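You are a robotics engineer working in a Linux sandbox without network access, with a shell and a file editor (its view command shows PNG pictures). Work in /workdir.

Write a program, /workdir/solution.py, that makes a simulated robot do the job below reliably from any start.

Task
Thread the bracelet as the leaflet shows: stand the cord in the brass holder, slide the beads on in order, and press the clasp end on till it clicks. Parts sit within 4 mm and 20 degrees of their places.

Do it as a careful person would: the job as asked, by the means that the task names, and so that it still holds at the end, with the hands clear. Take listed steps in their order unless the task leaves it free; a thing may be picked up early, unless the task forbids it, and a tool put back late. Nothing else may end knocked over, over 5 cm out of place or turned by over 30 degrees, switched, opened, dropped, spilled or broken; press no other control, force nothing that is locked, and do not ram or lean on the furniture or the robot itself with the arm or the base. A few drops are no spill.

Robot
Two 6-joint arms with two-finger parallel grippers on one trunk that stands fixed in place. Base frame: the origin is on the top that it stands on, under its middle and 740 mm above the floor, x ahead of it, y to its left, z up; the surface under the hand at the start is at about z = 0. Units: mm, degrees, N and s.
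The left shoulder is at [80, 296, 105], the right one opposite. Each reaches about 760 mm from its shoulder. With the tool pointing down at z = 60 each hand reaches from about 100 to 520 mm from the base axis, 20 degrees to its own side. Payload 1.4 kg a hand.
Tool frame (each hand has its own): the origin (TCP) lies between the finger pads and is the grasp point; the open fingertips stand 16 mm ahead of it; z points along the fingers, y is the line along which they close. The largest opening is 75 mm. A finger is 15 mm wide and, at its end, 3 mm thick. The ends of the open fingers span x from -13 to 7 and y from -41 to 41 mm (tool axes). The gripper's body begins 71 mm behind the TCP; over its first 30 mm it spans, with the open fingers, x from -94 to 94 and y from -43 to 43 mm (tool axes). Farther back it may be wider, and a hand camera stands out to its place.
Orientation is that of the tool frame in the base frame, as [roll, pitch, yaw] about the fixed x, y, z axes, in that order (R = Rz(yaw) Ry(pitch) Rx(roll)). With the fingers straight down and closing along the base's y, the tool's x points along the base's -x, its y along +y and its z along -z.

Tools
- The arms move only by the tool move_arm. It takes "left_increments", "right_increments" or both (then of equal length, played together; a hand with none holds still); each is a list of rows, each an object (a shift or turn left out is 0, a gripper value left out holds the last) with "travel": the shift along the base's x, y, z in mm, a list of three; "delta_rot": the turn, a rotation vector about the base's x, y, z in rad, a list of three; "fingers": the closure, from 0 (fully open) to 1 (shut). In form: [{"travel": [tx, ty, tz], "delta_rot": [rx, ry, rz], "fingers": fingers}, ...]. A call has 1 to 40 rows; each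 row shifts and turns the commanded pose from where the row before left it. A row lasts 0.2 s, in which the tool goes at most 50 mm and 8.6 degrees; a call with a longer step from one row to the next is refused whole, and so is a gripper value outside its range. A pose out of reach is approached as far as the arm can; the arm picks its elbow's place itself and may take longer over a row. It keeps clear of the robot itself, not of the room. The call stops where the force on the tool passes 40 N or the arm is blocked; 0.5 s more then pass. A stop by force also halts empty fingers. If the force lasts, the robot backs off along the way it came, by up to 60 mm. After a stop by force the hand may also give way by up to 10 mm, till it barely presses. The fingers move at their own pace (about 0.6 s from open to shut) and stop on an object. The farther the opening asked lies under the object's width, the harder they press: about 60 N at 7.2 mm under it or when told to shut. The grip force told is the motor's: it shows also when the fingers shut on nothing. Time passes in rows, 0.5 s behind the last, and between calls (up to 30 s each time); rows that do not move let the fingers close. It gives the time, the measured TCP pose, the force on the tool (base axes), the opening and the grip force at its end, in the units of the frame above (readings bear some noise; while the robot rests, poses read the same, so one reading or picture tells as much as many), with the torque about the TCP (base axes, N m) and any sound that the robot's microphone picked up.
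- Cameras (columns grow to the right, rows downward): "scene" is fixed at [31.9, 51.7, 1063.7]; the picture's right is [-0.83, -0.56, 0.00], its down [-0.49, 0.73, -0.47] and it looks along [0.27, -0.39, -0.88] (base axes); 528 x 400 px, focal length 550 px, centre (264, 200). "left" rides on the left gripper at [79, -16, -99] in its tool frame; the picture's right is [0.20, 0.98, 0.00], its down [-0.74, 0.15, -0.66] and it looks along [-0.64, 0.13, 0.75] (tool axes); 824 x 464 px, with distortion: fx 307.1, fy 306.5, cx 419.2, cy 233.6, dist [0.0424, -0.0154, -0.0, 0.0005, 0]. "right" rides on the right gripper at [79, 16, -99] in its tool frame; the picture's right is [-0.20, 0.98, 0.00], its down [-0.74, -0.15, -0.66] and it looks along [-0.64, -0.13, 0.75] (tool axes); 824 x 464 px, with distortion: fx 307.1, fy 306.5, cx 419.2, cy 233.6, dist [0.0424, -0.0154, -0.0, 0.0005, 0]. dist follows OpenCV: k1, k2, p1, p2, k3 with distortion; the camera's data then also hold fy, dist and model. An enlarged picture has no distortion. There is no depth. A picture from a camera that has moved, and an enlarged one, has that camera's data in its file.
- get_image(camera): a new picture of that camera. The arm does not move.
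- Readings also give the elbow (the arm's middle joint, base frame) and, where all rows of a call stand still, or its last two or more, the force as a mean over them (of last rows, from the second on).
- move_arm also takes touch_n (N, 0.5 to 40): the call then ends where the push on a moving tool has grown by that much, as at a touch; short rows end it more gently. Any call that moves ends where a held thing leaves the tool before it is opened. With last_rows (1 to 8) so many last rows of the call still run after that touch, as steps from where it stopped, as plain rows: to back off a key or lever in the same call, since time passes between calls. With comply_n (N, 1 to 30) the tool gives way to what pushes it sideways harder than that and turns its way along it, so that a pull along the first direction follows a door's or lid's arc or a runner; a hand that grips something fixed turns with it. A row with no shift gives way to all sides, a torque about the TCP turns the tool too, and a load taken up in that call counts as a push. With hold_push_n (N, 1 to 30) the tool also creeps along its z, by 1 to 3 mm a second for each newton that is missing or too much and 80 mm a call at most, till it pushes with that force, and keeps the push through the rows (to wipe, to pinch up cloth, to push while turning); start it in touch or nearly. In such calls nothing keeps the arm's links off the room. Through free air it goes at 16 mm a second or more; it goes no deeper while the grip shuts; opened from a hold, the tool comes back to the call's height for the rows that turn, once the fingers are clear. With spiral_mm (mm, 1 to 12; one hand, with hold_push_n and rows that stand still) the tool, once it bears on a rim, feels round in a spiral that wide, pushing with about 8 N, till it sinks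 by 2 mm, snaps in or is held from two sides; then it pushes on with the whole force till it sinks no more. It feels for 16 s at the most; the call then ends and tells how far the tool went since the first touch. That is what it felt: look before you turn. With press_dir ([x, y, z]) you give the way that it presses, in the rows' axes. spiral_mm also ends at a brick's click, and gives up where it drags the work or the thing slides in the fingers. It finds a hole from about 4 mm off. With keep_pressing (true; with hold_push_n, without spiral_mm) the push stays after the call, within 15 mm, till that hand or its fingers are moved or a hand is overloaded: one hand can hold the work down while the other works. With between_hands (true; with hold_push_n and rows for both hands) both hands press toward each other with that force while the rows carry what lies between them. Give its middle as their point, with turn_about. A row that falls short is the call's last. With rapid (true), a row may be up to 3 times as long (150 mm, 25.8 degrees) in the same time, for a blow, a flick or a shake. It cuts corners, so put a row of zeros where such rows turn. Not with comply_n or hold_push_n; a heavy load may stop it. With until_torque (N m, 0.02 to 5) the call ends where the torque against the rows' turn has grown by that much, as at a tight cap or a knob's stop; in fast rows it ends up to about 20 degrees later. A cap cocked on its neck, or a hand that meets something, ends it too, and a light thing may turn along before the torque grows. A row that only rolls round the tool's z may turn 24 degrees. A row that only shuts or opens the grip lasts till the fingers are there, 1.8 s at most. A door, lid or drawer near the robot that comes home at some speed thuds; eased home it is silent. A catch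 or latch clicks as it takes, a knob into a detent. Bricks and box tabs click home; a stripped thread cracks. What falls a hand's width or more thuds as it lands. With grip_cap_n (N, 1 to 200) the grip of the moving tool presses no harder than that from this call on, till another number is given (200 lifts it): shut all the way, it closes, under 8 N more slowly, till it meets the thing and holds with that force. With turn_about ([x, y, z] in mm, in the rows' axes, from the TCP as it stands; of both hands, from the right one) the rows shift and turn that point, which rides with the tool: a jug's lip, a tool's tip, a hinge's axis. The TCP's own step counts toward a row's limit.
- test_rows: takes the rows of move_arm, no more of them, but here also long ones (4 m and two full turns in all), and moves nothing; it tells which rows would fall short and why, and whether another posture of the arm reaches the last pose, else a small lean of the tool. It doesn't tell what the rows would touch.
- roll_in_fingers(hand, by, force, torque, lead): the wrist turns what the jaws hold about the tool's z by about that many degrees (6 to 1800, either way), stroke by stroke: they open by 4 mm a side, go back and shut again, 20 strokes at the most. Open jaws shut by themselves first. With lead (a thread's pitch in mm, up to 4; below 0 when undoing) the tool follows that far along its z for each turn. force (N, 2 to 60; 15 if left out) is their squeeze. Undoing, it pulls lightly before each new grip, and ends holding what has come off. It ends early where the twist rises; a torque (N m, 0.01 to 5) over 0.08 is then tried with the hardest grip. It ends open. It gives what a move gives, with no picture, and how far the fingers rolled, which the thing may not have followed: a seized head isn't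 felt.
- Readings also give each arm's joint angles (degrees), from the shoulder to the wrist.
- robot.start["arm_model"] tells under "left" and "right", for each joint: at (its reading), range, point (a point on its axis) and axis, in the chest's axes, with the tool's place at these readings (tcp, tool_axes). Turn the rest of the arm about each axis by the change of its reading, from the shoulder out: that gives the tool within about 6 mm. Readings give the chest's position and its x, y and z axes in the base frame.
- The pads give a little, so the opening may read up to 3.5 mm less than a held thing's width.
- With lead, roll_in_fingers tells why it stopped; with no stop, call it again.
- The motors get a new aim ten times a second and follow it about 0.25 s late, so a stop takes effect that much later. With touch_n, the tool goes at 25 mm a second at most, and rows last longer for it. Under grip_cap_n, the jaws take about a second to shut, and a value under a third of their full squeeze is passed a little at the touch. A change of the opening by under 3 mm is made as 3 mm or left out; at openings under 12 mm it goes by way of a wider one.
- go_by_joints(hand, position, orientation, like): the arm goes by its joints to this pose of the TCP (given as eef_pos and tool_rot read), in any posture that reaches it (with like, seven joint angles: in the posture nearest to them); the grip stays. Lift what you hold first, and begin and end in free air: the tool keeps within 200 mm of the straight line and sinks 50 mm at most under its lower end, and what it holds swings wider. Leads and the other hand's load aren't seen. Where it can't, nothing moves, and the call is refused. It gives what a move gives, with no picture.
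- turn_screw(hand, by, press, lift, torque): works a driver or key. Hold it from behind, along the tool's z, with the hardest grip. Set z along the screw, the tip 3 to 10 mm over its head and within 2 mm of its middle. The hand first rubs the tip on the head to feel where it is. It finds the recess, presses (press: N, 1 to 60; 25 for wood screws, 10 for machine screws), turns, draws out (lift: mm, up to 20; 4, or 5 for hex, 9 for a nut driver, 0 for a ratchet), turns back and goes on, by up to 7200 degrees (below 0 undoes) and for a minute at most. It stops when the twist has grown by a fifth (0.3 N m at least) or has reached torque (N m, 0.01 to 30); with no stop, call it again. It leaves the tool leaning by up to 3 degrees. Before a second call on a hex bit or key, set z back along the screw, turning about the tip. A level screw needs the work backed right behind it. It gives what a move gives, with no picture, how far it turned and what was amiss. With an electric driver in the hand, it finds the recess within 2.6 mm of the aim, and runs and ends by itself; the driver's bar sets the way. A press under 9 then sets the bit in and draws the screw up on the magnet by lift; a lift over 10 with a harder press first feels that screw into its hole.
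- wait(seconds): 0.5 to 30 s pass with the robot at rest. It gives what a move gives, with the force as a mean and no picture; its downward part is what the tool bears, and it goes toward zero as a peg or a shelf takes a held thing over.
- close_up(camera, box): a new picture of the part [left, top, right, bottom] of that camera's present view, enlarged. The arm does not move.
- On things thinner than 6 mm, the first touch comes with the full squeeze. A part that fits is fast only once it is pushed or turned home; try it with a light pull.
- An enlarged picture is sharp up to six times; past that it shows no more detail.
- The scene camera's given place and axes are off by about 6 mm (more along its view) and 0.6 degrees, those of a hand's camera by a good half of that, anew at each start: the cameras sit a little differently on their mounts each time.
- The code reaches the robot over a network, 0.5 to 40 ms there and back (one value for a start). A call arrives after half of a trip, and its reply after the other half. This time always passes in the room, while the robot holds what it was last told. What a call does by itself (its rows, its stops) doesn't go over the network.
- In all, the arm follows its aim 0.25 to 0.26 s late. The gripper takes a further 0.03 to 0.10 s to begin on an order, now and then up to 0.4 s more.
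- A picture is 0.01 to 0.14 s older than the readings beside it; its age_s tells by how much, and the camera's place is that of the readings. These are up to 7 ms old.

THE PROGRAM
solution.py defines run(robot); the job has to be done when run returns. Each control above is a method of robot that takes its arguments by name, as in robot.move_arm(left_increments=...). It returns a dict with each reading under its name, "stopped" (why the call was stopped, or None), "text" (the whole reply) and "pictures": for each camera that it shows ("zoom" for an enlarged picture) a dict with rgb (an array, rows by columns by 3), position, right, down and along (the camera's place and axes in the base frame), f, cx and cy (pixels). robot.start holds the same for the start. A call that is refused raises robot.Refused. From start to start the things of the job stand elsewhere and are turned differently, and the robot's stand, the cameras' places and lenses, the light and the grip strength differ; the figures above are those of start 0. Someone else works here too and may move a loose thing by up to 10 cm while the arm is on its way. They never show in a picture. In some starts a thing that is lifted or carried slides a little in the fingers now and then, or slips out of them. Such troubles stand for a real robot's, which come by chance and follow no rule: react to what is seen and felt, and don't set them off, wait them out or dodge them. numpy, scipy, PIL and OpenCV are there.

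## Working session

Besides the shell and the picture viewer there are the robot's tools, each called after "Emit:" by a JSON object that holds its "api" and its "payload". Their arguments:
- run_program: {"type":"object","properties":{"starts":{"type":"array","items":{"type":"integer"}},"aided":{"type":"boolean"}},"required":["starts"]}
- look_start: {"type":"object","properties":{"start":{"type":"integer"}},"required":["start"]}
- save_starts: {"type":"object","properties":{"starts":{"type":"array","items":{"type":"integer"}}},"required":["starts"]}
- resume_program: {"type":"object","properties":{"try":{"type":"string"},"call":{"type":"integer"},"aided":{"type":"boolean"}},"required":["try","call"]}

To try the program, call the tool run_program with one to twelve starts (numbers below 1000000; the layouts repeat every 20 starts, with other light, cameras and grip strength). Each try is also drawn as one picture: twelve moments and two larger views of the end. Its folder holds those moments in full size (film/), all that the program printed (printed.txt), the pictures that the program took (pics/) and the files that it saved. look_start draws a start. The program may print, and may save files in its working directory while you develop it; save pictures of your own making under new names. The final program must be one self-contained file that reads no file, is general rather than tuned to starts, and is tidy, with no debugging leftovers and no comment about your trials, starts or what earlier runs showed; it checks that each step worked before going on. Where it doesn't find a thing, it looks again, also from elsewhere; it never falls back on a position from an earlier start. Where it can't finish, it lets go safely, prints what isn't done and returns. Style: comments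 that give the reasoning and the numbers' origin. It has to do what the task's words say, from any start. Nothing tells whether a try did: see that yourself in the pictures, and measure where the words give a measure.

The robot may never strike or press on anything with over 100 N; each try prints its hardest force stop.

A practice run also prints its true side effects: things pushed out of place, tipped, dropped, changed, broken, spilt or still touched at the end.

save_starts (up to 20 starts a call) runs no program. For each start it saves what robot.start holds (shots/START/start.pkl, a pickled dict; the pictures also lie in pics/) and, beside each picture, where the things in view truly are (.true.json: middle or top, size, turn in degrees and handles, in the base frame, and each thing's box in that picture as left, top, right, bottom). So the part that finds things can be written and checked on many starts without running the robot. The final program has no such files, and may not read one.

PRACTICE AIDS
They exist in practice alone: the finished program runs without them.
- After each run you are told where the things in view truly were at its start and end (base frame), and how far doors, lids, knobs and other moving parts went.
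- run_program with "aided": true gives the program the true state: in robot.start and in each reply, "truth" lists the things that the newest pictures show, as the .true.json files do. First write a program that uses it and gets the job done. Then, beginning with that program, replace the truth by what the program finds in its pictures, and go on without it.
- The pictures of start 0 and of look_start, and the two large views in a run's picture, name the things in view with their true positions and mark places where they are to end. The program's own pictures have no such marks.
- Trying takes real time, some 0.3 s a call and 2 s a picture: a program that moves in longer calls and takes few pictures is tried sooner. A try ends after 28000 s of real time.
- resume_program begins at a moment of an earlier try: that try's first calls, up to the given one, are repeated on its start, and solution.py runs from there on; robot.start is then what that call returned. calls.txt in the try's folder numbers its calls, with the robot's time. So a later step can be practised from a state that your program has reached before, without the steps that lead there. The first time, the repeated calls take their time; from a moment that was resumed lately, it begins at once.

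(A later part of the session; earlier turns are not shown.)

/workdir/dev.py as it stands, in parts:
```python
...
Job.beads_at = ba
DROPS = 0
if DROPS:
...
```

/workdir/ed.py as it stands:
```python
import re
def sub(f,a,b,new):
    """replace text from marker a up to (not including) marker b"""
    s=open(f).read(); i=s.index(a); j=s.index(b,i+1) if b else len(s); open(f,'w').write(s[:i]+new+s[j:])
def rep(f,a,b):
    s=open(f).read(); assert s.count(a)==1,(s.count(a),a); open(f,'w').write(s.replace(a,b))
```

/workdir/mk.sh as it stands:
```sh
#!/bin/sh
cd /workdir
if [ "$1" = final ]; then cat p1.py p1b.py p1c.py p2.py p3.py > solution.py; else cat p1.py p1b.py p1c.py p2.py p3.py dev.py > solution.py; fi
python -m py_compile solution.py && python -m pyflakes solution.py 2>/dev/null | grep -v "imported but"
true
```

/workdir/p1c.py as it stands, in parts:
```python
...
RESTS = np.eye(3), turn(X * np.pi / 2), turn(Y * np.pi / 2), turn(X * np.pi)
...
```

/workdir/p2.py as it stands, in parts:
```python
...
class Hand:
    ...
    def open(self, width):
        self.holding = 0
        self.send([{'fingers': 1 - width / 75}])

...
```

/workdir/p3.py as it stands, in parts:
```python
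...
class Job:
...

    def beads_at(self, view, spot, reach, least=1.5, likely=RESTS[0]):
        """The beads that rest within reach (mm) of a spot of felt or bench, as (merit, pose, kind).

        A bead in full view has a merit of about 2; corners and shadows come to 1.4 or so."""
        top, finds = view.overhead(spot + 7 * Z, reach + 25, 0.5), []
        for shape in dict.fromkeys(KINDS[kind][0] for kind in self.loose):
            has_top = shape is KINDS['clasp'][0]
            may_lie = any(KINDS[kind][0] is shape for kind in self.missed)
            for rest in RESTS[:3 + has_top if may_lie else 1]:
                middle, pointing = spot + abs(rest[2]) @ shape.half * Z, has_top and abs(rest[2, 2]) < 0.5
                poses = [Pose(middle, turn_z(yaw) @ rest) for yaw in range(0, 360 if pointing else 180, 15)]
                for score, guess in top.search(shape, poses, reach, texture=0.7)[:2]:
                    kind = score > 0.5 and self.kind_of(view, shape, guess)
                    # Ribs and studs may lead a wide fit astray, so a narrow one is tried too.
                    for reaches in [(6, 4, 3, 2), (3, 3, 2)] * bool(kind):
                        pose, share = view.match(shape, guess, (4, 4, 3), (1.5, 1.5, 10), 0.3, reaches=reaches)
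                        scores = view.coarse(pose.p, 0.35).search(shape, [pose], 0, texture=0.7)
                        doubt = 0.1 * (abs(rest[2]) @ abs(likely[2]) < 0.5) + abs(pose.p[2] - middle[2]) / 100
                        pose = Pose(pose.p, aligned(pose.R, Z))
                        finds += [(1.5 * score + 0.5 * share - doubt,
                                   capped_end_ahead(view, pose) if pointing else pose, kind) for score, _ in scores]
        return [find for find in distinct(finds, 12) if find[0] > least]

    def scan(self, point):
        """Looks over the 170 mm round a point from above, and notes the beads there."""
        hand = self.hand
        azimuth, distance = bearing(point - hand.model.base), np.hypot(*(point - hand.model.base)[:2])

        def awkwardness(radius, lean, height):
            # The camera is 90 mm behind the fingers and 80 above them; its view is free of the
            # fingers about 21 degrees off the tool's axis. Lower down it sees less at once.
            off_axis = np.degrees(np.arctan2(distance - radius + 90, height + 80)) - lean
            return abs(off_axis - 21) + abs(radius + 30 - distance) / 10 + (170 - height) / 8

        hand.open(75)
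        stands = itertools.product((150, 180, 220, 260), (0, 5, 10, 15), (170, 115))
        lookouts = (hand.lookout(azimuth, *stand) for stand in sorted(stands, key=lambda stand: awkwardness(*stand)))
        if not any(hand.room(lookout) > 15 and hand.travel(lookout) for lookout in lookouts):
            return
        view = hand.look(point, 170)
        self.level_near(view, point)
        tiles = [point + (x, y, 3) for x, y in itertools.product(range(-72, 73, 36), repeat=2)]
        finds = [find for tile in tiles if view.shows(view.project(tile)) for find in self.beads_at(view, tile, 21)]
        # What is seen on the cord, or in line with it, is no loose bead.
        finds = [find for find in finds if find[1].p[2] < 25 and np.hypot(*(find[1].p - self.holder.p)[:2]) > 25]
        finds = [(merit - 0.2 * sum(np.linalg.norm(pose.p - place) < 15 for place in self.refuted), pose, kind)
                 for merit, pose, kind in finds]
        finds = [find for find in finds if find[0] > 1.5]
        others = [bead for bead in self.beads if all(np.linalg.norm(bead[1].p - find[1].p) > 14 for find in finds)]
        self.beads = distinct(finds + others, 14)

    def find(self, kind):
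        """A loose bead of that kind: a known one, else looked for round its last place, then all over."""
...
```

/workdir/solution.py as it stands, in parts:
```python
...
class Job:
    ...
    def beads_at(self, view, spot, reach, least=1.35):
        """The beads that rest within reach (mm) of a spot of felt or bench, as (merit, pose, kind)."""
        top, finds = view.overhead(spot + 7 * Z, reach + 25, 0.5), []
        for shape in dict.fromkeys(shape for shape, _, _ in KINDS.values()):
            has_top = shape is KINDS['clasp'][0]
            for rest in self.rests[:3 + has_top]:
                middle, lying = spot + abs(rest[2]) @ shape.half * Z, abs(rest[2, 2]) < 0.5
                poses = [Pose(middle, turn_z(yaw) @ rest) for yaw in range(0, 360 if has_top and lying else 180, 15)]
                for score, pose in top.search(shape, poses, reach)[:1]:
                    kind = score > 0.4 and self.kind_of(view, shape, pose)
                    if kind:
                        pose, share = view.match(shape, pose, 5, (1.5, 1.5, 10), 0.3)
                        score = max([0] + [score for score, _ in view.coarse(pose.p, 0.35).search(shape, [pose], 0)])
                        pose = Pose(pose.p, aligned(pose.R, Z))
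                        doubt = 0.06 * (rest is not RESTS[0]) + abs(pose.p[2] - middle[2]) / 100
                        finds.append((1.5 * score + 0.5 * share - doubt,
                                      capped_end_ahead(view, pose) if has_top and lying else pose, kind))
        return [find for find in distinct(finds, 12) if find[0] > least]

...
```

```bash
cd /workdir && cat p1.py p1b.py p1c.py; cat ev.sh sec.sh
```

```text
import colorsys
import contextlib
import copy
import itertools
import re

import cv2
import numpy as np
from scipy.ndimage import gaussian_filter1d
from scipy.spatial.transform import Rotation

X, Y, Z = np.eye(3)


def turn(w):
    """The matrix of a rotation vector (rad)."""
    return cv2.Rodrigues(np.asarray(w, float))[0]


def turn_z(degrees):
    return turn(Z * np.radians(degrees))


def rotvec(R):
    return Rotation.from_matrix(R).as_rotvec()


def unit(v):
    return v / (np.linalg.norm(v, axis=-1, keepdims=True) + 1e-12)


def bearing(v):
    return np.degrees(np.arctan2(v[1], v[0]))


def aligned(R, direction):
    """R, turned so that whichever of its axes is nearest to the direction lies along it."""
    parts = direction @ R
    axis = abs(parts).argmax()
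    return turn(np.cross(R[:, axis], direction * np.sign(parts[axis]))) @ R


class Pose:
    """A rigid placement; a @ b composes two, a(points) moves points."""

    def __init__(self, p=(0, 0, 0), R=np.eye(3)):
        self.p, self.R = np.array(p, float), np.array(R, float)

    def __call__(self, points):
        return np.asarray(points, float) @ self.R.T + self.p

    def __matmul__(self, other):
        return Pose(self(other.p), self.R @ other.R)

    def inv(self):
        return Pose(-self.p @ self.R, self.R.T)

    def moved(self, shift=0, spin=(0, 0, 0)):
        return Pose(self.p + shift, turn(spin) @ self.R)


def oval(a, b, z, power=3.0, count=72):
    """A superellipse with half axes a and b at height z."""
    t = (np.arange(count) + 0.5) * 2 * np.pi / count
    c, s = np.cos(t), np.sin(t)
    r = (abs(c) ** power + abs(s) ** power) ** (-1 / power)
    return np.stack([a * r * c, b * r * s, np.full(count, z)], 1)


def around(loop, step):
    """Evenly spaced points on a closed polygon, with its direction at each."""
    edge = np.roll(loop, -1, 0) - loop
    ends = np.cumsum(np.linalg.norm(edge, axis=1))
    at = np.arange(step / 2, ends[-1], step)
    i = np.searchsorted(ends, at)
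    along = unit(edge[i])
    return loop[i] + edge[i] - along * (ends[i] - at)[:, None], along


class Solid:
    """A convex body, known by its silhouette and by the rims drawn on its two end faces."""

    def __init__(self, skin, top=(), bottom=(), step=0.5):
        self.skin, self.step = np.vstack(skin), step
        self.rims = [(rim, 1) for rim in top] + [(rim, -1) for rim in bottom]

    def silhouette(self, eye):
        ahead = unit(self.skin.mean(0) - eye)
        side = unit(np.cross(ahead, np.eye(3)[np.argmin(abs(ahead))]))
        rays = (self.skin - eye) @ np.array([side, np.cross(ahead, side), ahead]).T
        flat = (1000 * rays[:, :2] / rays[:, 2:]).astype('f4')
        return self.skin[cv2.convexHull(flat, returnPoints=False)[:, 0]]

    def outline(self, eye):
        """Points and directions of the edges seen from eye (all in the body's frame)."""
        loops = [self.silhouette(eye)]
        loops += [rim for rim, side in self.rims if unit(eye - rim[0])[2] * side > 0.15]
        parts = [around(loop, self.step) for loop in loops]
        return np.vstack([p for p, _ in parts]), np.vstack([d for _, d in parts])


class View:
    """A picture, freed of distortion, and the pose of the camera that took it."""

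    def __init__(self, picture):
        self.rgb, self.f = picture['rgb'], picture['f']
        self.centre = np.array([picture['cx'], picture['cy']])
        self.size = np.array(self.rgb.shape[1::-1])
        if picture.get('dist') is not None:
            cx, cy = self.centre - 0.5
            lens = np.array([[self.f, 0, cx], [0, picture['fy'], cy], [0, 0, 1]])
            ideal = np.array([[self.f, 0, cx], [0, self.f, cy], [0, 0, 1]])
            maps = cv2.initUndistortRectifyMap(lens, np.array(picture['dist']), None, ideal,
                                               tuple(self.size), cv2.CV_32FC1)
            self.rgb = cv2.remap(self.rgb, *maps, cv2.INTER_CUBIC, borderMode=cv2.BORDER_REPLICATE)
        self.smooth = cv2.GaussianBlur(self.rgb.astype('f4'), (0, 0), 0.8)
        axes = np.array([picture['right'], picture['down'], picture['along']]).T
        self.pose = Pose(picture['position'], Rotation.from_matrix(axes).as_matrix())
        self.signed = False  # whether an edge counts only if it is brighter on the shape's side

    def within(self, frame):
        """The same view, with everything to be given in that frame."""
        view = copy.copy(self)
        view.pose = frame.inv() @ self.pose
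        return view

    def woody(self, signed=False):
        """The same view with red less blue for its picture: wood and brass alone stand out."""
        view = copy.copy(self)
        view.signed = signed
        red, blue = self.smooth[..., :1], self.smooth[..., 2:]
        view.smooth = (250 * (red - blue) / (red + blue + 40)).repeat(3, 2)
        return view

    def overhead(self, centre, half, grain):
        """The view as if its camera were turned straight down: a level shift then only shifts
        the picture. It covers half (mm) to each side of centre, at grain mm a pixel."""
        view = copy.copy(self)
        view.pose = Pose(self.pose.p, np.diag([1, -1, -1]))
        view.f, view.size = (self.pose.p - centre)[2] / grain, np.full(2, int(2 * half / grain))
        view.centre = view.size / 2 + (self.pose.p - centre)[:2] * [1, -1] / grain
        steps = (np.arange(view.size[0]) + 0.5 - view.size[0] / 2) * grain
        uv = self.project(centre + steps[None, :, None] * X - steps[:, None, None] * Y)
        blur = 0.4 * grain * self.scale(centre)
        view.smooth = self.sample(uv, cv2.GaussianBlur(self.smooth, (0, 0), min(blur, 3)))
        view.smooth[~self.shows(uv, 1)] = np.nan
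        return view

    def project(self, points):
        d = self.pose.inv()(points)
        return self.centre + self.f * d[..., :2] / np.maximum(d[..., 2:], 1)

    def shows(self, uv, margin=4):
        return ((uv > margin) & (uv < self.size - margin)).all(-1)

    def scale(self, point):
        """Pixels per millimetre at that point."""
        return self.f / max(self.pose.inv()(point)[2], 1)

    def sample(self, uv, image=None):
        uv = (uv - 0.5).astype('f4')
        return cv2.remap(self.smooth if image is None else image, uv[..., 0], uv[..., 1],
                         cv2.INTER_LINEAR, borderMode=cv2.BORDER_REPLICATE)

    def outline(self, shape, pose, keep=None):
        """The shape's edges in this picture: points in space, pixels and pixel normals."""
        points, along = shape.outline(pose.inv()(self.pose.p))
        points, along = pose(points), along @ pose.R.T
        uv = self.project(points)
        tangent = unit(self.project(points + 0.05 * along) - uv)
        ok = self.shows(uv) & (True if keep is None else keep(points))
        return points[ok], uv[ok], tangent[ok, ::-1] * [-1, 1]

    def edges(self, uv, normal, reach):
        """Along each normal: how far off the likeliest edge lies (pixels), and how clear it is."""
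        t = np.arange(-np.ceil(reach) - 1.5, np.ceil(reach) + 1.6, 0.5)
        line = uv[:, None] + t[:, None] * normal[:, None]
        tangent = normal[:, None, ::-1] * [-1, 1]
        profile = sum(self.sample(line + k * tangent) for k in (-2, 0, 2)) / 3
        slope = np.linalg.norm((profile[:, 2:] - profile[:, :-2]).clip(0 if self.signed else -np.inf), axis=2)
        before, mid, after, t = slope[:, :-2], slope[:, 1:-1], slope[:, 2:], t[2:-2]
        # Clear edges count alike, however bright: a glint must not outbid the true rim.
        clear = mid / (mid + 8) * (mid >= after) * (mid > before) * (mid > 2)
        pick = np.arange(len(uv)), (clear * np.exp(-0.5 * (t / reach) ** 2)).argmax(1)
        a, b, c = before[pick], mid[pick], after[pick]
        return t[pick[1]] + 0.25 * (a - c) / np.minimum(a - 2 * b + c, -1e-6), clear[pick]

    def fit(self, shape, pose, shift, spin, reaches, keep=None, prior=None):
        """Draws the pose onto the edges; returns it and the share of the outline found.

        shift (mm) and spin (degrees) tell how far, along and about the base axes, the truth
        may lie from the prior pose."""
        prior = prior or pose
        trust = np.diag(1 / np.r_[np.ones(3) * shift, np.radians(np.ones(3) * spin)] ** 2)
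        share = 0
        for reach in reaches:
            points, uv, normal = self.outline(shape, pose, keep)
            if len(uv) < 12:
                return pose, 0
            miss, clear = self.edges(uv, normal, reach)
            d = self.pose.inv()(points)
            slant = -(normal * d[:, :2]).sum(1) / d[:, 2]
            pull = (np.c_[normal, slant] * self.f / d[:, 2:]) @ self.pose.R.T
            J = np.c_[pull, np.cross(points - pose.p, pull)]
            drift = np.r_[pose.p - prior.p, rotvec(pose.R @ prior.R.T)]
            noise, step = max(0.6, reach / 4), np.zeros(6)
            for _ in range(6):
                # Neighbouring edge points err alike, so a whole outline counts as 40 readings.
                weight = 40 / len(uv) * clear / (noise ** 2 + (miss - J @ step) ** 2)
                step = np.linalg.solve(J.T * weight @ J + trust, J.T * weight @ miss - trust @ drift)
            pose = pose.moved(step[:3], step[3:])
            share = np.mean((abs(miss - J @ step) < 1) * np.minimum(2 * clear, 1))
        return pose, share

    def match(self, shape, pose, shift, spin, grain, keep=None, reaches=(6, 4, 3, 2)):
        """Fits from coarse (grain mm a pixel) to fine; the share is that of the coarse fit."""
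        rough, share = self.coarse(pose.p, grain).fit(shape, pose, shift, spin, reaches, keep)
        return self.fit(shape, rough, shift, spin, (3, 2, 2), keep, pose)[0], share

    def colour(self, shape, pose, white):
        """Hue (degrees) and saturation of what lies inside the shape's silhouette."""
        uv = self.project(pose(0.85 * shape.silhouette(pose.inv()(self.pose.p))))
        mask = cv2.fillConvexPoly(np.zeros(self.smooth.shape[:2], 'u1'), uv.astype('i4'), 1)
        hue, saturation, _ = colorsys.rgb_to_hsv(*(cv2.mean(self.smooth, mask)[:3] / white + 1e-3))
        return 360 * hue, saturation

    def search(self, shape, poses, reach, keep=None, texture=0):
        """Slides each pose up to reach (mm) across the picture; returns (score, pose), best first.

        Only the direction of edges is compared, so that colour, light and reflections matter
        little. With texture, that weight goes to edges of any kind inside the outline and none
        just outside it, which tells a shiny thing from its shadow."""
        def direction(x, y):
            # A doubled angle is the same for an edge and its reverse.
            return (x * np.hypot(x, y), y * np.hypot(x, y)) if self.signed else (x * x - y * y, 2 * x * y)

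        gx, gy = (cv2.Sobel(self.smooth, -1, *d, scale=1 / 8) for d in ((1, 0), (0, 1)))
        energy, scale = (gx * gx + gy * gy).sum(2), self.scale(poses[0].p)
        field = [part.sum(2) / (energy + 30) for part in direction(gx, gy)] + [energy / (energy + 100)]
        r, rim = int(reach * scale) + 1, int(3 * scale) + 1
        field = cv2.copyMakeBorder(np.nan_to_num(np.dstack(field)), *[r + rim] * 4, cv2.BORDER_CONSTANT)
        found = []
        for pose in poses:
            _, uv, normal = self.outline(shape, pose, keep)
            if len(uv) < 12:
                continue
            cells = uv.astype('i4') + r + rim
            low, high = cells.min(0) - rim, cells.max(0) + 1 + rim
            stamp = np.zeros((*(high - low)[::-1], 3), 'f4')
            np.add.at(stamp[..., :2], tuple((cells - low).T[::-1]), np.transpose(direction(*normal.T)) / len(uv))
            if texture:
                outside = cv2.fillConvexPoly(np.ones(stamp.shape[:2], 'u1'), cv2.convexHull(cells - low), 0)
                gap = cv2.distanceTransform(outside, cv2.DIST_L2, 3) / scale
                inner, outer = gap == 0, (gap > 1) & (gap < 3)
                stamp[..., 2] = texture * (inner / inner.sum() - outer / outer.sum())
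            window = field[low[1] - r:high[1] + r, low[0] - r:high[0] + r]
            _, score, _, at = cv2.minMaxLoc(cv2.matchTemplate(window, stamp, cv2.TM_CCORR))
            shift = self.pose.R[:, :2] @ (np.array(at) - r) / self.scale(pose.p)
            found.append((score, pose.moved(shift)))
        return sorted(found, key=lambda f: -f[0])

    def coarse(self, point, grain):
        """The view shrunk to grain mm a pixel at that point."""
        view, k = copy.copy(self), min(1, 1 / (grain * self.scale(point)))
        view.smooth = cv2.resize(self.smooth, None, fx=k, fy=k, interpolation=cv2.INTER_AREA)
        view.f, view.centre, view.size = self.f * k, self.centre * k, np.array(view.smooth.shape[1::-1])
        return view


# The sizes below are the parts' own (mm), measured with this robot's camera.

def barrel(a, b, height, taper, power, crease=True, cap=None):
    """A bead about its middle, long axis along x: its wall draws in by taper toward both ends."""
    skin = [oval(a - taper * abs(z) ** power, b - taper * abs(z) ** power, z * height / 2)
            for z in np.sin(np.linspace(-np.pi / 2, np.pi / 2, 15))]
    bottom, top = [[oval(*HOLE, z)] + [oval(a - taper, b - taper, z)] * crease
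                   for z in (-height / 2, height / 2)]
    solid = Solid(skin, [oval(cap, cap, height / 2, 2)] if cap else top, bottom)
    solid.half = np.array([a, b, height / 2])
    return solid


HOLE = 5.9, 3.97
CERAMIC, METAL = barrel(8.95, 7.12, 12.92, 1.19, 4.1), barrel(8.02, 6.1, 10.9, 0.8, 2.2)
# Each kind's shape, hue (degrees; None for silver) and range of saturation. The blue and the
# copper bead are spares, which the fingers only have to miss.
KINDS = {
    'spacer': (barrel(7.47, 5.55, 8.93, 0.4, 8.7, crease=False), None, (0, 0.2)),
    'teal': (CERAMIC, 181, (0.35, 1)),
    'red': (CERAMIC, 359, (0.35, 1)),
    'blue': (CERAMIC, 231, (0.35, 1)),
    'gold': (METAL, 41, (0.52, 1)),
    'copper': (METAL, 19, (0.52, 1)),
    'crystal': (barrel(7.6, 5.67, 19.9, 0.38, 29), 40, (0.14, 0.5)),
    'clasp': (barrel(7.47, 5.52, 16.0, 0.53, 30, crease=False, cap=3.27), None, (0, 0.2)),
}
# The leaflet's order, from the holder up.
ORDER = 'spacer', 'teal', 'gold', 'red', 'crystal', 'red', 'gold', 'teal', 'spacer', 'clasp'


def slab(half_x, half_y, low, high, radius, crease=False, step=2.5):
    """A box with rounded edges; with crease, the rim of its top shows all round."""
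    ball = np.vstack([oval(np.cos(t), np.cos(t), np.sin(t), 2, 16)
                      for t in np.linspace(-1.5, 1.5, 7)]) * radius
    square = np.array([(1, 1, 0), (-1, 1, 0), (-1, -1, 0), (1, -1, 0)])
    inner = square * [half_x - radius, half_y - radius, 0]
    skin = [corner + z * Z + ball for corner in inner for z in (low + radius, high - radius)]
    rim = inner + 0.7 * radius * square + (high - 0.3 * radius) * Z
    return Solid(skin, [rim] * crease, step=step)


class Group:
    """Several shapes in one frame."""

    def __init__(self, *parts):
        self.parts = parts

    def outline(self, eye):
        return tuple(map(np.vstack, zip(*[part.outline(eye) for part in self.parts])))


class Felt:
    """The felt of a tray, as far as it shows: up to a wall's foot, or up to the rim that hides it."""

    def outline(self, eye):
        half, points, along = (71.3, 52.4), [], []
        for axis, out in ((0, X), (0, -X), (1, Y), (1, -Y)):
            edge, run = half[axis] * out + 4 * Z, np.cross(Z, out)
            if eye @ out > half[axis]:
                edge = edge + 0.35 * out + 8.7 * Z
            steps = np.arange(8 - half[1 - axis], half[1 - axis] - 8, 2.5)
            points += [edge + s * run for s in steps]
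            along += [run] * len(steps)
        return np.array(points), np.array(along)


TRAY = Group(slab(78, 59.1, 2, 13.9, 2.55), Felt())
HOLDER = Group(slab(55, 35, 0, 8, 1.7), slab(20, 17, 7.5, 30, 0.5, crease=True, step=1.5))
BLOCK = slab(30, 30, 0, 22, 1.0)
# The cord is stiff: an oval shaft with a chamfered tip, on a silver foot.
CORD_LENGTH, FOOT_HEIGHT = 195, 20
FOOT = Solid([oval(7.5 - inset, 5.5 - inset, z) for inset, z in ((0.6, 0), (0, 1), (0, 19), (0.6, 20))])
SHAFT = Solid([oval(4.98, 2.9, z, 3.3) for z in (FOOT_HEIGHT, CORD_LENGTH)], step=1)
CORD = Group(FOOT, SHAFT)
TIP = Solid([oval(4.98, 2.9, -60, 3.3), oval(4.98, 2.9, -1.13, 3.3), oval(4.03, 2.07, 0, 3.3)],
            top=[oval(4.03, 2.07, 0, 3.3)], step=0.3)
CORD_GRIP = np.array([0, 0, 9])  # where the shaft crosses the pads (tool axes)
# Heights over the bench: the floors of the block's and the holder's sockets, the holder's top.
BLOCK_FLOOR, HOLDER_FLOOR, HOLDER_TOP = 6, 14, 30
# A bead may rest upright, on its wide side, on its narrow side or, if it has a top, upside down.
RESTS = np.eye(3), turn(X * np.pi / 2), turn(Y * np.pi / 2), turn(X * np.pi)
# The cord's tip is in reach only with the tool leaning 25 degrees or more, so beads are taken at 28.
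LEAN = 28
# Leaning farther back or forward, the gripper's body or its camera would come down on a tray.
LEANS = -35, 37
#!/bin/sh
# notable events of runs: ev.sh GLOB
for d in runs/$1; do echo "== $d: $(grep -c set_down $d/trace.txt) set_downs, $(grep -c '^ *scan' $d/trace.txt) scans, $(grep -c '^ *survey' $d/trace.txt) surveys, lean $(grep cord_lean $d/trace.txt | tail -1 | sed 's/.*= //')"
sed 's/^ *//; s/  */ /g; s/\[ /[/g; s/ \]/]/g' $d/trace.txt | grep -nE 'BLOCKED|stopped|see_again.*None|see_tip.*False|is_on.*False|level_on.*(HOLDER|BLOCK).*None|left the|slip' | cut -c1-${2:-150} | head -${3:-8}; done
#!/bin/sh
# sec.sh RUN 'start pattern' [exclude] [n] : trace from the last match of the pattern
sed 's/^ *//; s/  */ /g; s/\[ /[/g; s/ \]/]/g' runs/$1/trace.txt > my/t.txt; n=$(grep -n "$2" my/t.txt | ${5:-tail} -1 | cut -d: -f1)
sed -n "$n,\$p" my/t.txt | grep -Ev "${3:-^\.|^~|^go|^travel|^# .*(tray|cord)}" | cut -c1-140 | head -${4:-60}
```

```bash
cd /workdir && python - <<'E'
from ed import *
rep('p3.py', "def beads_at(self, view, spot, reach, least=1.5, likely=RESTS[0]):", "def beads_at(self, view, spot, reach, least=LEAST_MERIT, likely=RESTS[0]):")
rep('p3.py', """        \"\"\"The beads that rest within reach (mm) of a spot of felt or bench, as (merit, pose, kind).

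        A bead in full view has a merit of about 2; corners and shadows come to 1.4 or so.\"\"\"""", """        \"\"\"The beads that rest within reach (mm) of a spot of felt or bench, as (merit, pose, kind).\"\"\"""")
rep('p3.py', "finds = [find for find in finds if find[0] > 1.5]", "finds = [find for find in finds if find[0] > LEAST_MERIT]")
rep('dev.py', "least=1.5, likely", "least=1.45, likely")
open('p1c.py','a').write("# A bead in full view has a merit of about 2; corners and shadows come to 1.4 or so.\nLEAST_MERIT = 1.45\n")
E
./mk.sh; tail -5 p1c.py
```

```text
LEAN = 28
# Leaning farther back or forward, the gripper's body or its camera would come down on a tray.
LEANS = -35, 37
# A bead in full view has a merit of about 2; corners and shadows come to 1.4 or so.
LEAST_MERIT = 1.45
```

Emit:
{"api": "run_program", "payload": {"starts": [26,34,42,50,56,63], "aided": true}}

```text
start 26: the program ran to its end; ended at 755 s after 701 calls; force stops 0; side effects: none; picture: runs/029_start26/film.png
truly, at the start (base frame, mm): silver ribbed spacer middle [157.0, 38.0, 9.0], turned -68.0 degrees; teal ceramic bead middle [260.0, -295.0, 11.0], turned -107.0 degrees; gold barrel bead middle [112.0, 28.0, 10.0], turned -97.0 degrees; red ceramic bead middle [306.0, -299.0, 11.0], turned -78.0 degrees; crystal barrel middle [132.0, -58.0, 14.0], turned -64.0 degrees; red ceramic bead middle [269.0, -207.0, 11.0], turned -99.0 degrees; gold barrel bead middle [176.0, -48.0, 10.0], turned -76.0 degrees; teal ceramic bead middle [310.0, -256.0, 11.0], turned -115.0 degrees; silver ribbed spacer middle [122.0, -15.0, 9.0], turned -60.0 degrees; brown bracelet cord middle [301.0, 87.0, 104.0], turned -80.0 degrees; silver clasp end middle [315.0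, -212.0, 12.0], turned -96.0 degrees; oak spacer tube middle [325.0, 275.0, 60.0], turned -90.0 degrees; spring comb middle [267.0, 275.0, 60.0], turned -90.0 degrees; black ratchet disc middle [332.0, 202.0, 5.0], turned -90.0 degrees; ceramic bead tray middle [288.0, -253.0, 7.0], turned -96.0 degrees; oak parts rack middle [267.0, 275.0, 18.0], turned -90.0 degrees
truly, at the end (base frame, mm): silver ribbed spacer middle [276.0, -99.0, 38.0], turned -90.0 degrees; teal ceramic bead middle [276.0, -100.0, 48.0], turned -89.0 degrees; gold barrel bead middle [276.0, -100.0, 60.0], turned -89.0 degrees; red ceramic bead middle [278.0, -100.0, 105.0], turned -90.0 degrees; crystal barrel middle [278.0, -100.0, 89.0], turned -83.0 degrees; red ceramic bead middle [276.0, -100.0, 72.0], turned -89.0 degrees; gold barrel bead middle [278.0, -101.0, 117.0], turned -86.0 degrees; teal ceramic bead middle [277.0, -101.0, 129.0], turned -96.0 degrees; silver ribbed spacer middle [277.0, -100.0, 140.0], turned -90.0 degrees; brown bracelet cord middle [277.0, -100.0, 112.0], turned -90.0 degrees; silver clasp end middle [277.0, -100.0, 207.0], turned -90.0 degrees; oak spacer tube middle [325.0, 275.0, 60.0], turned -90.0 degrees; spring comb middle [267.0, 275.0, 60.0], turned -90.0 degrees; black ratchet disc middle [332.0, 202.0, 5.0], turned -90.0 degrees; oak parts rack middle [267.0, 275.0, 18.0], turned -90.0 degrees; warp roller middle [209.0, 275.0, 72.0], turned -90.0 degrees
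The bracelet is threaded and its clasp end has clicked.
calls 701 pics 98 t 755 cpu 63 tries -+++-+++++++ []

start 34: the program ran to its end; ended at 711 s after 660 calls; force stops 0; side effects: none; picture: runs/029_start34/film.png
truly, at the start (base frame, mm): teal ceramic bead middle [323.0, -455.0, 11.0], turned -62.0 degrees; red ceramic bead middle [359.0, -426.0, 11.0], turned -33.0 degrees; crystal barrel middle [223.0, -112.0, 14.0], turned -54.0 degrees; red ceramic bead middle [268.0, -387.0, 11.0], turned -54.0 degrees; teal ceramic bead middle [331.0, -392.0, 11.0], turned -70.0 degrees; brown bracelet cord middle [394.0, -19.0, 104.0], turned -108.0 degrees; spring comb middle [367.0, 175.0, 60.0], turned -90.0 degrees; oak spacer tube middle [425.0, 175.0, 60.0], turned -90.0 degrees; plain loom side middle [432.0, 380.0, 6.0], turned -90.0 degrees; bolted loom side middle [317.0, 380.0, 61.0], turned -90.0 degrees; warp roller middle [309.0, 175.0, 72.0], turned -90.0 degrees; oak parts rack middle [367.0, 175.0, 18.0], turned -90.0 degrees; ceramic bead tray middle [314.0, -406.0, 7.0], turned -51.0 degrees; blue ceramic bead middle [296.0, -421.0, 11.0], turned -58.0 degrees; red roller knob middle [367.0, 102.0, 10.0], turned -90.0 degrees; black ratchet disc middle [432.0, 102.0, 5.0], turned -90.0 degrees
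truly, at the end (base frame, mm): silver ribbed spacer middle [377.0, -200.0, 140.0], turned -88.0 degrees; teal ceramic bead middle [376.0, -200.0, 48.0], turned -85.0 degrees; gold barrel bead middle [378.0, -200.0, 60.0], turned -91.0 degrees; red ceramic bead middle [377.0, -199.0, 105.0], turned 69.0 degrees; crystal barrel middle [376.0, -200.0, 89.0], turned -90.0 degrees; red ceramic bead middle [376.0, -200.0, 72.0], turned -96.0 degrees; gold barrel bead middle [377.0, -199.0, 117.0], turned -90.0 degrees; teal ceramic bead middle [376.0, -200.0, 129.0], turned -90.0 degrees; silver ribbed spacer middle [377.0, -200.0, 38.0], turned -83.0 degrees; brown bracelet cord middle [377.0, -200.0, 112.0], turned -89.0 degrees; silver clasp end middle [377.0, -200.0, 207.0], turned -90.0 degrees; spring comb middle [367.0, 175.0, 60.0], turned -90.0 degrees; oak spacer tube middle [425.0, 175.0, 60.0], turned -90.0 degrees; plain loom side middle [432.0, 380.0, 6.0], turned -90.0 degrees; bolted loom side middle [317.0, 380.0, 61.0], turned -90.0 degrees; warp roller middle [309.0, 175.0, 72.0], turned -90.0 degrees
The bracelet is threaded and its clasp end has clicked.
calls 660 pics 96 t 711 cpu 64 tries +--+++++++++ []

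start 42: the program ran to its end; ended at 766 s after 743 calls; force stops 0; side effects: none; picture: runs/029_start42/film.png
truly, at the start (base frame, mm): silver ribbed spacer middle [263.0, -32.0, 9.0], turned -55.0 degrees; teal ceramic bead middle [329.0, -470.0, 11.0], turned -94.0 degrees; gold barrel bead middle [222.0, -52.0, 10.0], turned -84.0 degrees; red ceramic bead middle [375.0, -465.0, 11.0], turned -65.0 degrees; crystal barrel middle [261.0, -131.0, 14.0], turned -51.0 degrees; red ceramic bead middle [318.0, -383.0, 11.0], turned -86.0 degrees; gold barrel bead middle [302.0, -111.0, 10.0], turned -63.0 degrees; teal ceramic bead middle [369.0, -421.0, 11.0], turned -102.0 degrees; silver ribbed spacer middle [242.0, -92.0, 9.0], turned -47.0 degrees; brown bracelet cord middle [482.0, -96.0, 104.0], turned -95.0 degrees; silver clasp end middle [364.0, -378.0, 12.0], turned -83.0 degrees; oak spacer tube middle [425.0, 175.0, 60.0], turned -90.0 degrees; spring comb middle [367.0, 175.0, 60.0], turned -90.0 degrees; plain loom side middle [432.0, 380.0, 6.0], turned -90.0 degrees; bolted loom side middle [317.0, 380.0, 61.0], turned -90.0 degrees; warp roller middle [309.0, 175.0, 72.0], turned -90.0 degrees
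truly, at the end (base frame, mm): silver ribbed spacer middle [377.0, -201.0, 38.0], turned -110.0 degrees; teal ceramic bead middle [378.0, -200.0, 48.0], turned -89.0 degrees; gold barrel bead middle [378.0, -200.0, 60.0], turned -88.0 degrees; red ceramic bead middle [377.0, -200.0, 105.0], turned 76.0 degrees; crystal barrel middle [376.0, -200.0, 89.0], turned -90.0 degrees; red ceramic bead middle [378.0, -200.0, 72.0], turned -94.0 degrees; gold barrel bead middle [377.0, -200.0, 117.0], turned -91.0 degrees; teal ceramic bead middle [378.0, -200.0, 129.0], turned -86.0 degrees; silver ribbed spacer middle [378.0, -200.0, 140.0], turned -88.0 degrees; brown bracelet cord middle [377.0, -200.0, 112.0], turned -90.0 degrees; silver clasp end middle [377.0, -200.0, 207.0], turned -90.0 degrees; oak spacer tube middle [425.0, 175.0, 60.0], turned -90.0 degrees; spring comb middle [367.0, 175.0, 60.0], turned -90.0 degrees; plain loom side middle [432.0, 380.0, 6.0], turned -90.0 degrees; bolted loom side middle [317.0, 380.0, 61.0], turned -90.0 degrees; warp roller middle [309.0, 175.0, 72.0], turned -90.0 degrees
The bracelet is threaded and its clasp end has clicked.
calls 743 pics 104 t 766 cpu 63 tries +-+--++++++--++ []

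start 50: the program ran to its end; ended at 783 s after 814 calls; force stops 0; side effects: none; picture: runs/029_start50/film.png
truly, at the start (base frame, mm): silver ribbed spacer middle [213.0, -114.0, 9.0], turned -50.0 degrees; teal ceramic bead middle [261.0, -443.0, 11.0], turned -109.0 degrees; gold barrel bead middle [174.0, -138.0, 10.0], turned -79.0 degrees; red ceramic bead middle [307.0, -449.0, 11.0], turned -80.0 degrees; crystal barrel middle [219.0, -213.0, 14.0], turned -46.0 degrees; red ceramic bead middle [274.0, -356.0, 11.0], turned -101.0 degrees; gold barrel bead middle [259.0, -190.0, 10.0], turned -58.0 degrees; teal ceramic bead middle [313.0, -406.0, 11.0], turned -117.0 degrees; silver ribbed spacer middle [196.0, -176.0, 9.0], turned -42.0 degrees; brown bracelet cord middle [450.0, -113.0, 104.0], turned -72.0 degrees; silver clasp end middle [319.0, -362.0, 12.0], turned -98.0 degrees; oak spacer tube middle [425.0, 175.0, 60.0], turned -90.0 degrees; spring comb middle [367.0, 175.0, 60.0], turned -90.0 degrees; plain loom side middle [432.0, 380.0, 6.0], turned -90.0 degrees; bolted loom side middle [317.0, 380.0, 61.0], turned -90.0 degrees; warp roller middle [309.0, 175.0, 72.0], turned -90.0 degrees
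truly, at the end (base frame, mm): silver ribbed spacer middle [378.0, -201.0, 38.0], turned -92.0 degrees; teal ceramic bead middle [377.0, -200.0, 48.0], turned -69.0 degrees; gold barrel bead middle [376.0, -200.0, 60.0], turned -94.0 degrees; red ceramic bead middle [377.0, -200.0, 72.0], turned -87.0 degrees; crystal barrel middle [377.0, -200.0, 89.0], turned -89.0 degrees; red ceramic bead middle [376.0, -200.0, 105.0], turned -83.0 degrees; gold barrel bead middle [377.0, -201.0, 117.0], turned -89.0 degrees; teal ceramic bead middle [377.0, -201.0, 129.0], turned -85.0 degrees; silver ribbed spacer middle [376.0, -200.0, 140.0], turned -92.0 degrees; brown bracelet cord middle [377.0, -200.0, 112.0], turned -91.0 degrees; silver clasp end middle [377.0, -200.0, 207.0], turned -88.0 degrees; oak spacer tube middle [425.0, 175.0, 60.0], turned -90.0 degrees; spring comb middle [367.0, 175.0, 60.0], turned -90.0 degrees; plain loom side middle [432.0, 380.0, 6.0], turned -90.0 degrees; bolted loom side middle [317.0, 380.0, 61.0], turned -90.0 degrees; warp roller middle [309.0, 175.0, 72.0], turned -90.0 degrees
The bracelet is threaded and its clasp end has clicked.
calls 814 pics 108 t 783 cpu 72 tries ++++++++++ []

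start 56: the program ran to its end; ended at 896 s after 814 calls; force stops 0; side effects: none; picture: runs/029_start56/film.png
truly, at the start (base frame, mm): silver ribbed spacer middle [230.0, 124.0, 9.0], turned -64.0 degrees; teal ceramic bead middle [323.0, -344.0, 11.0], turned -87.0 degrees; gold barrel bead middle [186.0, 111.0, 10.0], turned -93.0 degrees; red ceramic bead middle [367.0, -333.0, 11.0], turned -58.0 degrees; crystal barrel middle [212.0, 26.0, 14.0], turned -60.0 degrees; red ceramic bead middle [301.0, -259.0, 11.0], turned -79.0 degrees; gold barrel bead middle [256.0, 40.0, 10.0], turned -72.0 degrees; teal ceramic bead middle [356.0, -290.0, 11.0], turned -95.0 degrees; silver ribbed spacer middle [199.0, 69.0, 9.0], turned -56.0 degrees; brown bracelet cord middle [356.0, 22.0, 104.0], turned -75.0 degrees; silver clasp end middle [346.0, -248.0, 12.0], turned -76.0 degrees; oak spacer tube middle [325.0, 275.0, 60.0], turned -90.0 degrees; ceramic bead tray middle [334.0, -296.0, 7.0], turned -76.0 degrees; blue ceramic bead middle [312.0, -301.0, 11.0], turned -83.0 degrees; spring comb middle [267.0, 275.0, 60.0], turned -90.0 degrees; black ratchet disc middle [332.0, 202.0, 5.0], turned -90.0 degrees
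truly, at the end (base frame, mm): silver ribbed spacer middle [276.0, -100.0, 140.0], turned -89.0 degrees; teal ceramic bead middle [277.0, -100.0, 129.0], turned -71.0 degrees; gold barrel bead middle [277.0, -100.0, 117.0], turned -88.0 degrees; red ceramic bead middle [276.0, -101.0, 105.0], turned -104.0 degrees; crystal barrel middle [277.0, -100.0, 89.0], turned -65.0 degrees; red ceramic bead middle [276.0, -99.0, 72.0], turned -84.0 degrees; gold barrel bead middle [276.0, -100.0, 60.0], turned -86.0 degrees; teal ceramic bead middle [277.0, -100.0, 48.0], turned -83.0 degrees; silver ribbed spacer middle [277.0, -100.0, 38.0], turned -83.0 degrees; brown bracelet cord middle [277.0, -100.0, 112.0], turned -90.0 degrees; silver clasp end middle [277.0, -100.0, 207.0], turned -89.0 degrees; oak spacer tube middle [325.0, 275.0, 60.0], turned -90.0 degrees; spring comb middle [267.0, 275.0, 60.0], turned -90.0 degrees; black ratchet disc middle [332.0, 202.0, 5.0], turned -90.0 degrees; oak parts rack middle [267.0, 275.0, 18.0], turned -90.0 degrees; red roller knob middle [267.0, 202.0, 10.0], turned -90.0 degrees
The bracelet is threaded and its clasp end has clicked.
calls 814 pics 103 t 896 cpu 65 tries ----+++-+++++--++ []

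start 63: the program ran to its end; ended at 707 s after 669 calls; force stops 0; side effects: none; picture: runs/029_start63/film.png
truly, at the start (base frame, mm): silver ribbed spacer middle [271.0, -5.0, 9.0], turned -90.0 degrees; teal ceramic bead middle [266.0, -435.0, 11.0], turned -120.0 degrees; gold barrel bead middle [226.0, 2.0, 10.0], turned -119.0 degrees; red ceramic bead middle [310.0, -450.0, 11.0], turned -91.0 degrees; crystal barrel middle [212.0, -85.0, 14.0], turned -86.0 degrees; gold barrel bead middle [257.0, -92.0, 10.0], turned -98.0 degrees; teal ceramic bead middle [324.0, -408.0, 11.0], turned -128.0 degrees; silver ribbed spacer middle [219.0, -41.0, 9.0], turned -82.0 degrees; brown bracelet cord middle [378.0, -75.0, 104.0], turned -85.0 degrees; silver clasp end middle [338.0, -367.0, 12.0], turned -109.0 degrees; oak spacer tube middle [425.0, 175.0, 60.0], turned -90.0 degrees; spring comb middle [367.0, 175.0, 60.0], turned -90.0 degrees; plain loom side middle [432.0, 380.0, 6.0], turned -90.0 degrees; bolted loom side middle [317.0, 380.0, 61.0], turned -90.0 degrees; warp roller middle [309.0, 175.0, 72.0], turned -90.0 degrees; oak parts rack middle [367.0, 175.0, 18.0], turned -90.0 degrees
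truly, at the end (base frame, mm): silver ribbed spacer middle [377.0, -200.0, 38.0], turned -102.0 degrees; teal ceramic bead middle [378.0, -200.0, 48.0], turned -90.0 degrees; gold barrel bead middle [377.0, -201.0, 117.0], turned -70.0 degrees; red ceramic bead middle [378.0, -200.0, 105.0], turned -90.0 degrees; crystal barrel middle [377.0, -201.0, 89.0], turned -89.0 degrees; red ceramic bead middle [377.0, -200.0, 72.0], turned -90.0 degrees; gold barrel bead middle [377.0, -200.0, 60.0], turned -90.0 degrees; teal ceramic bead middle [376.0, -201.0, 129.0], turned -99.0 degrees; silver ribbed spacer middle [376.0, -200.0, 140.0], turned -90.0 degrees; brown bracelet cord middle [377.0, -200.0, 112.0], turned -89.0 degrees; silver clasp end middle [377.0, -200.0, 207.0], turned -90.0 degrees; oak spacer tube middle [425.0, 175.0, 60.0], turned -90.0 degrees; spring comb middle [367.0, 175.0, 60.0], turned -90.0 degrees; plain loom side middle [432.0, 380.0, 6.0], turned -90.0 degrees; bolted loom side middle [317.0, 380.0, 61.0], turned -90.0 degrees; warp roller middle [309.0, 175.0, 72.0], turned -90.0 degrees
The bracelet is threaded and its clasp end has clicked.
calls 669 pics 97 t 707 cpu 65 tries -+++-+++++++ []
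```

```bash
cd /workdir && for f in p1 p1b p1c p2 p3; do cp $f.py my/${f}_v4.py; done; ./ev.sh '029*' 130 4; sed -i 's/^DROPS = 0/DROPS = 4/' dev.py; ./mk.sh
```

```text
== runs/029_start26: 1 set_downs, 2 scans, 1 surveys, lean 23
== runs/029_start34: 0 set_downs, 3 scans, 1 surveys, lean 25
593:see_again(gold,<[268.8 -102.9 7.7] y117 t0.0>,25) = None
== runs/029_start42: 1 set_downs, 2 scans, 1 surveys, lean 23
== runs/029_start50: 3 set_downs, 3 scans, 1 surveys, lean 15
189:see_again(teal,<[310.8 -410.5 11.2] y63 t0.0>,8) = None
== runs/029_start56: 0 set_downs, 2 scans, 1 surveys, lean 17
== runs/029_start63: 0 set_downs, 3 scans, 1 surveys, lean 15
520:see_again(red,<[312.4 -450.7 10.8] y91 t0.0>,8) = None
```

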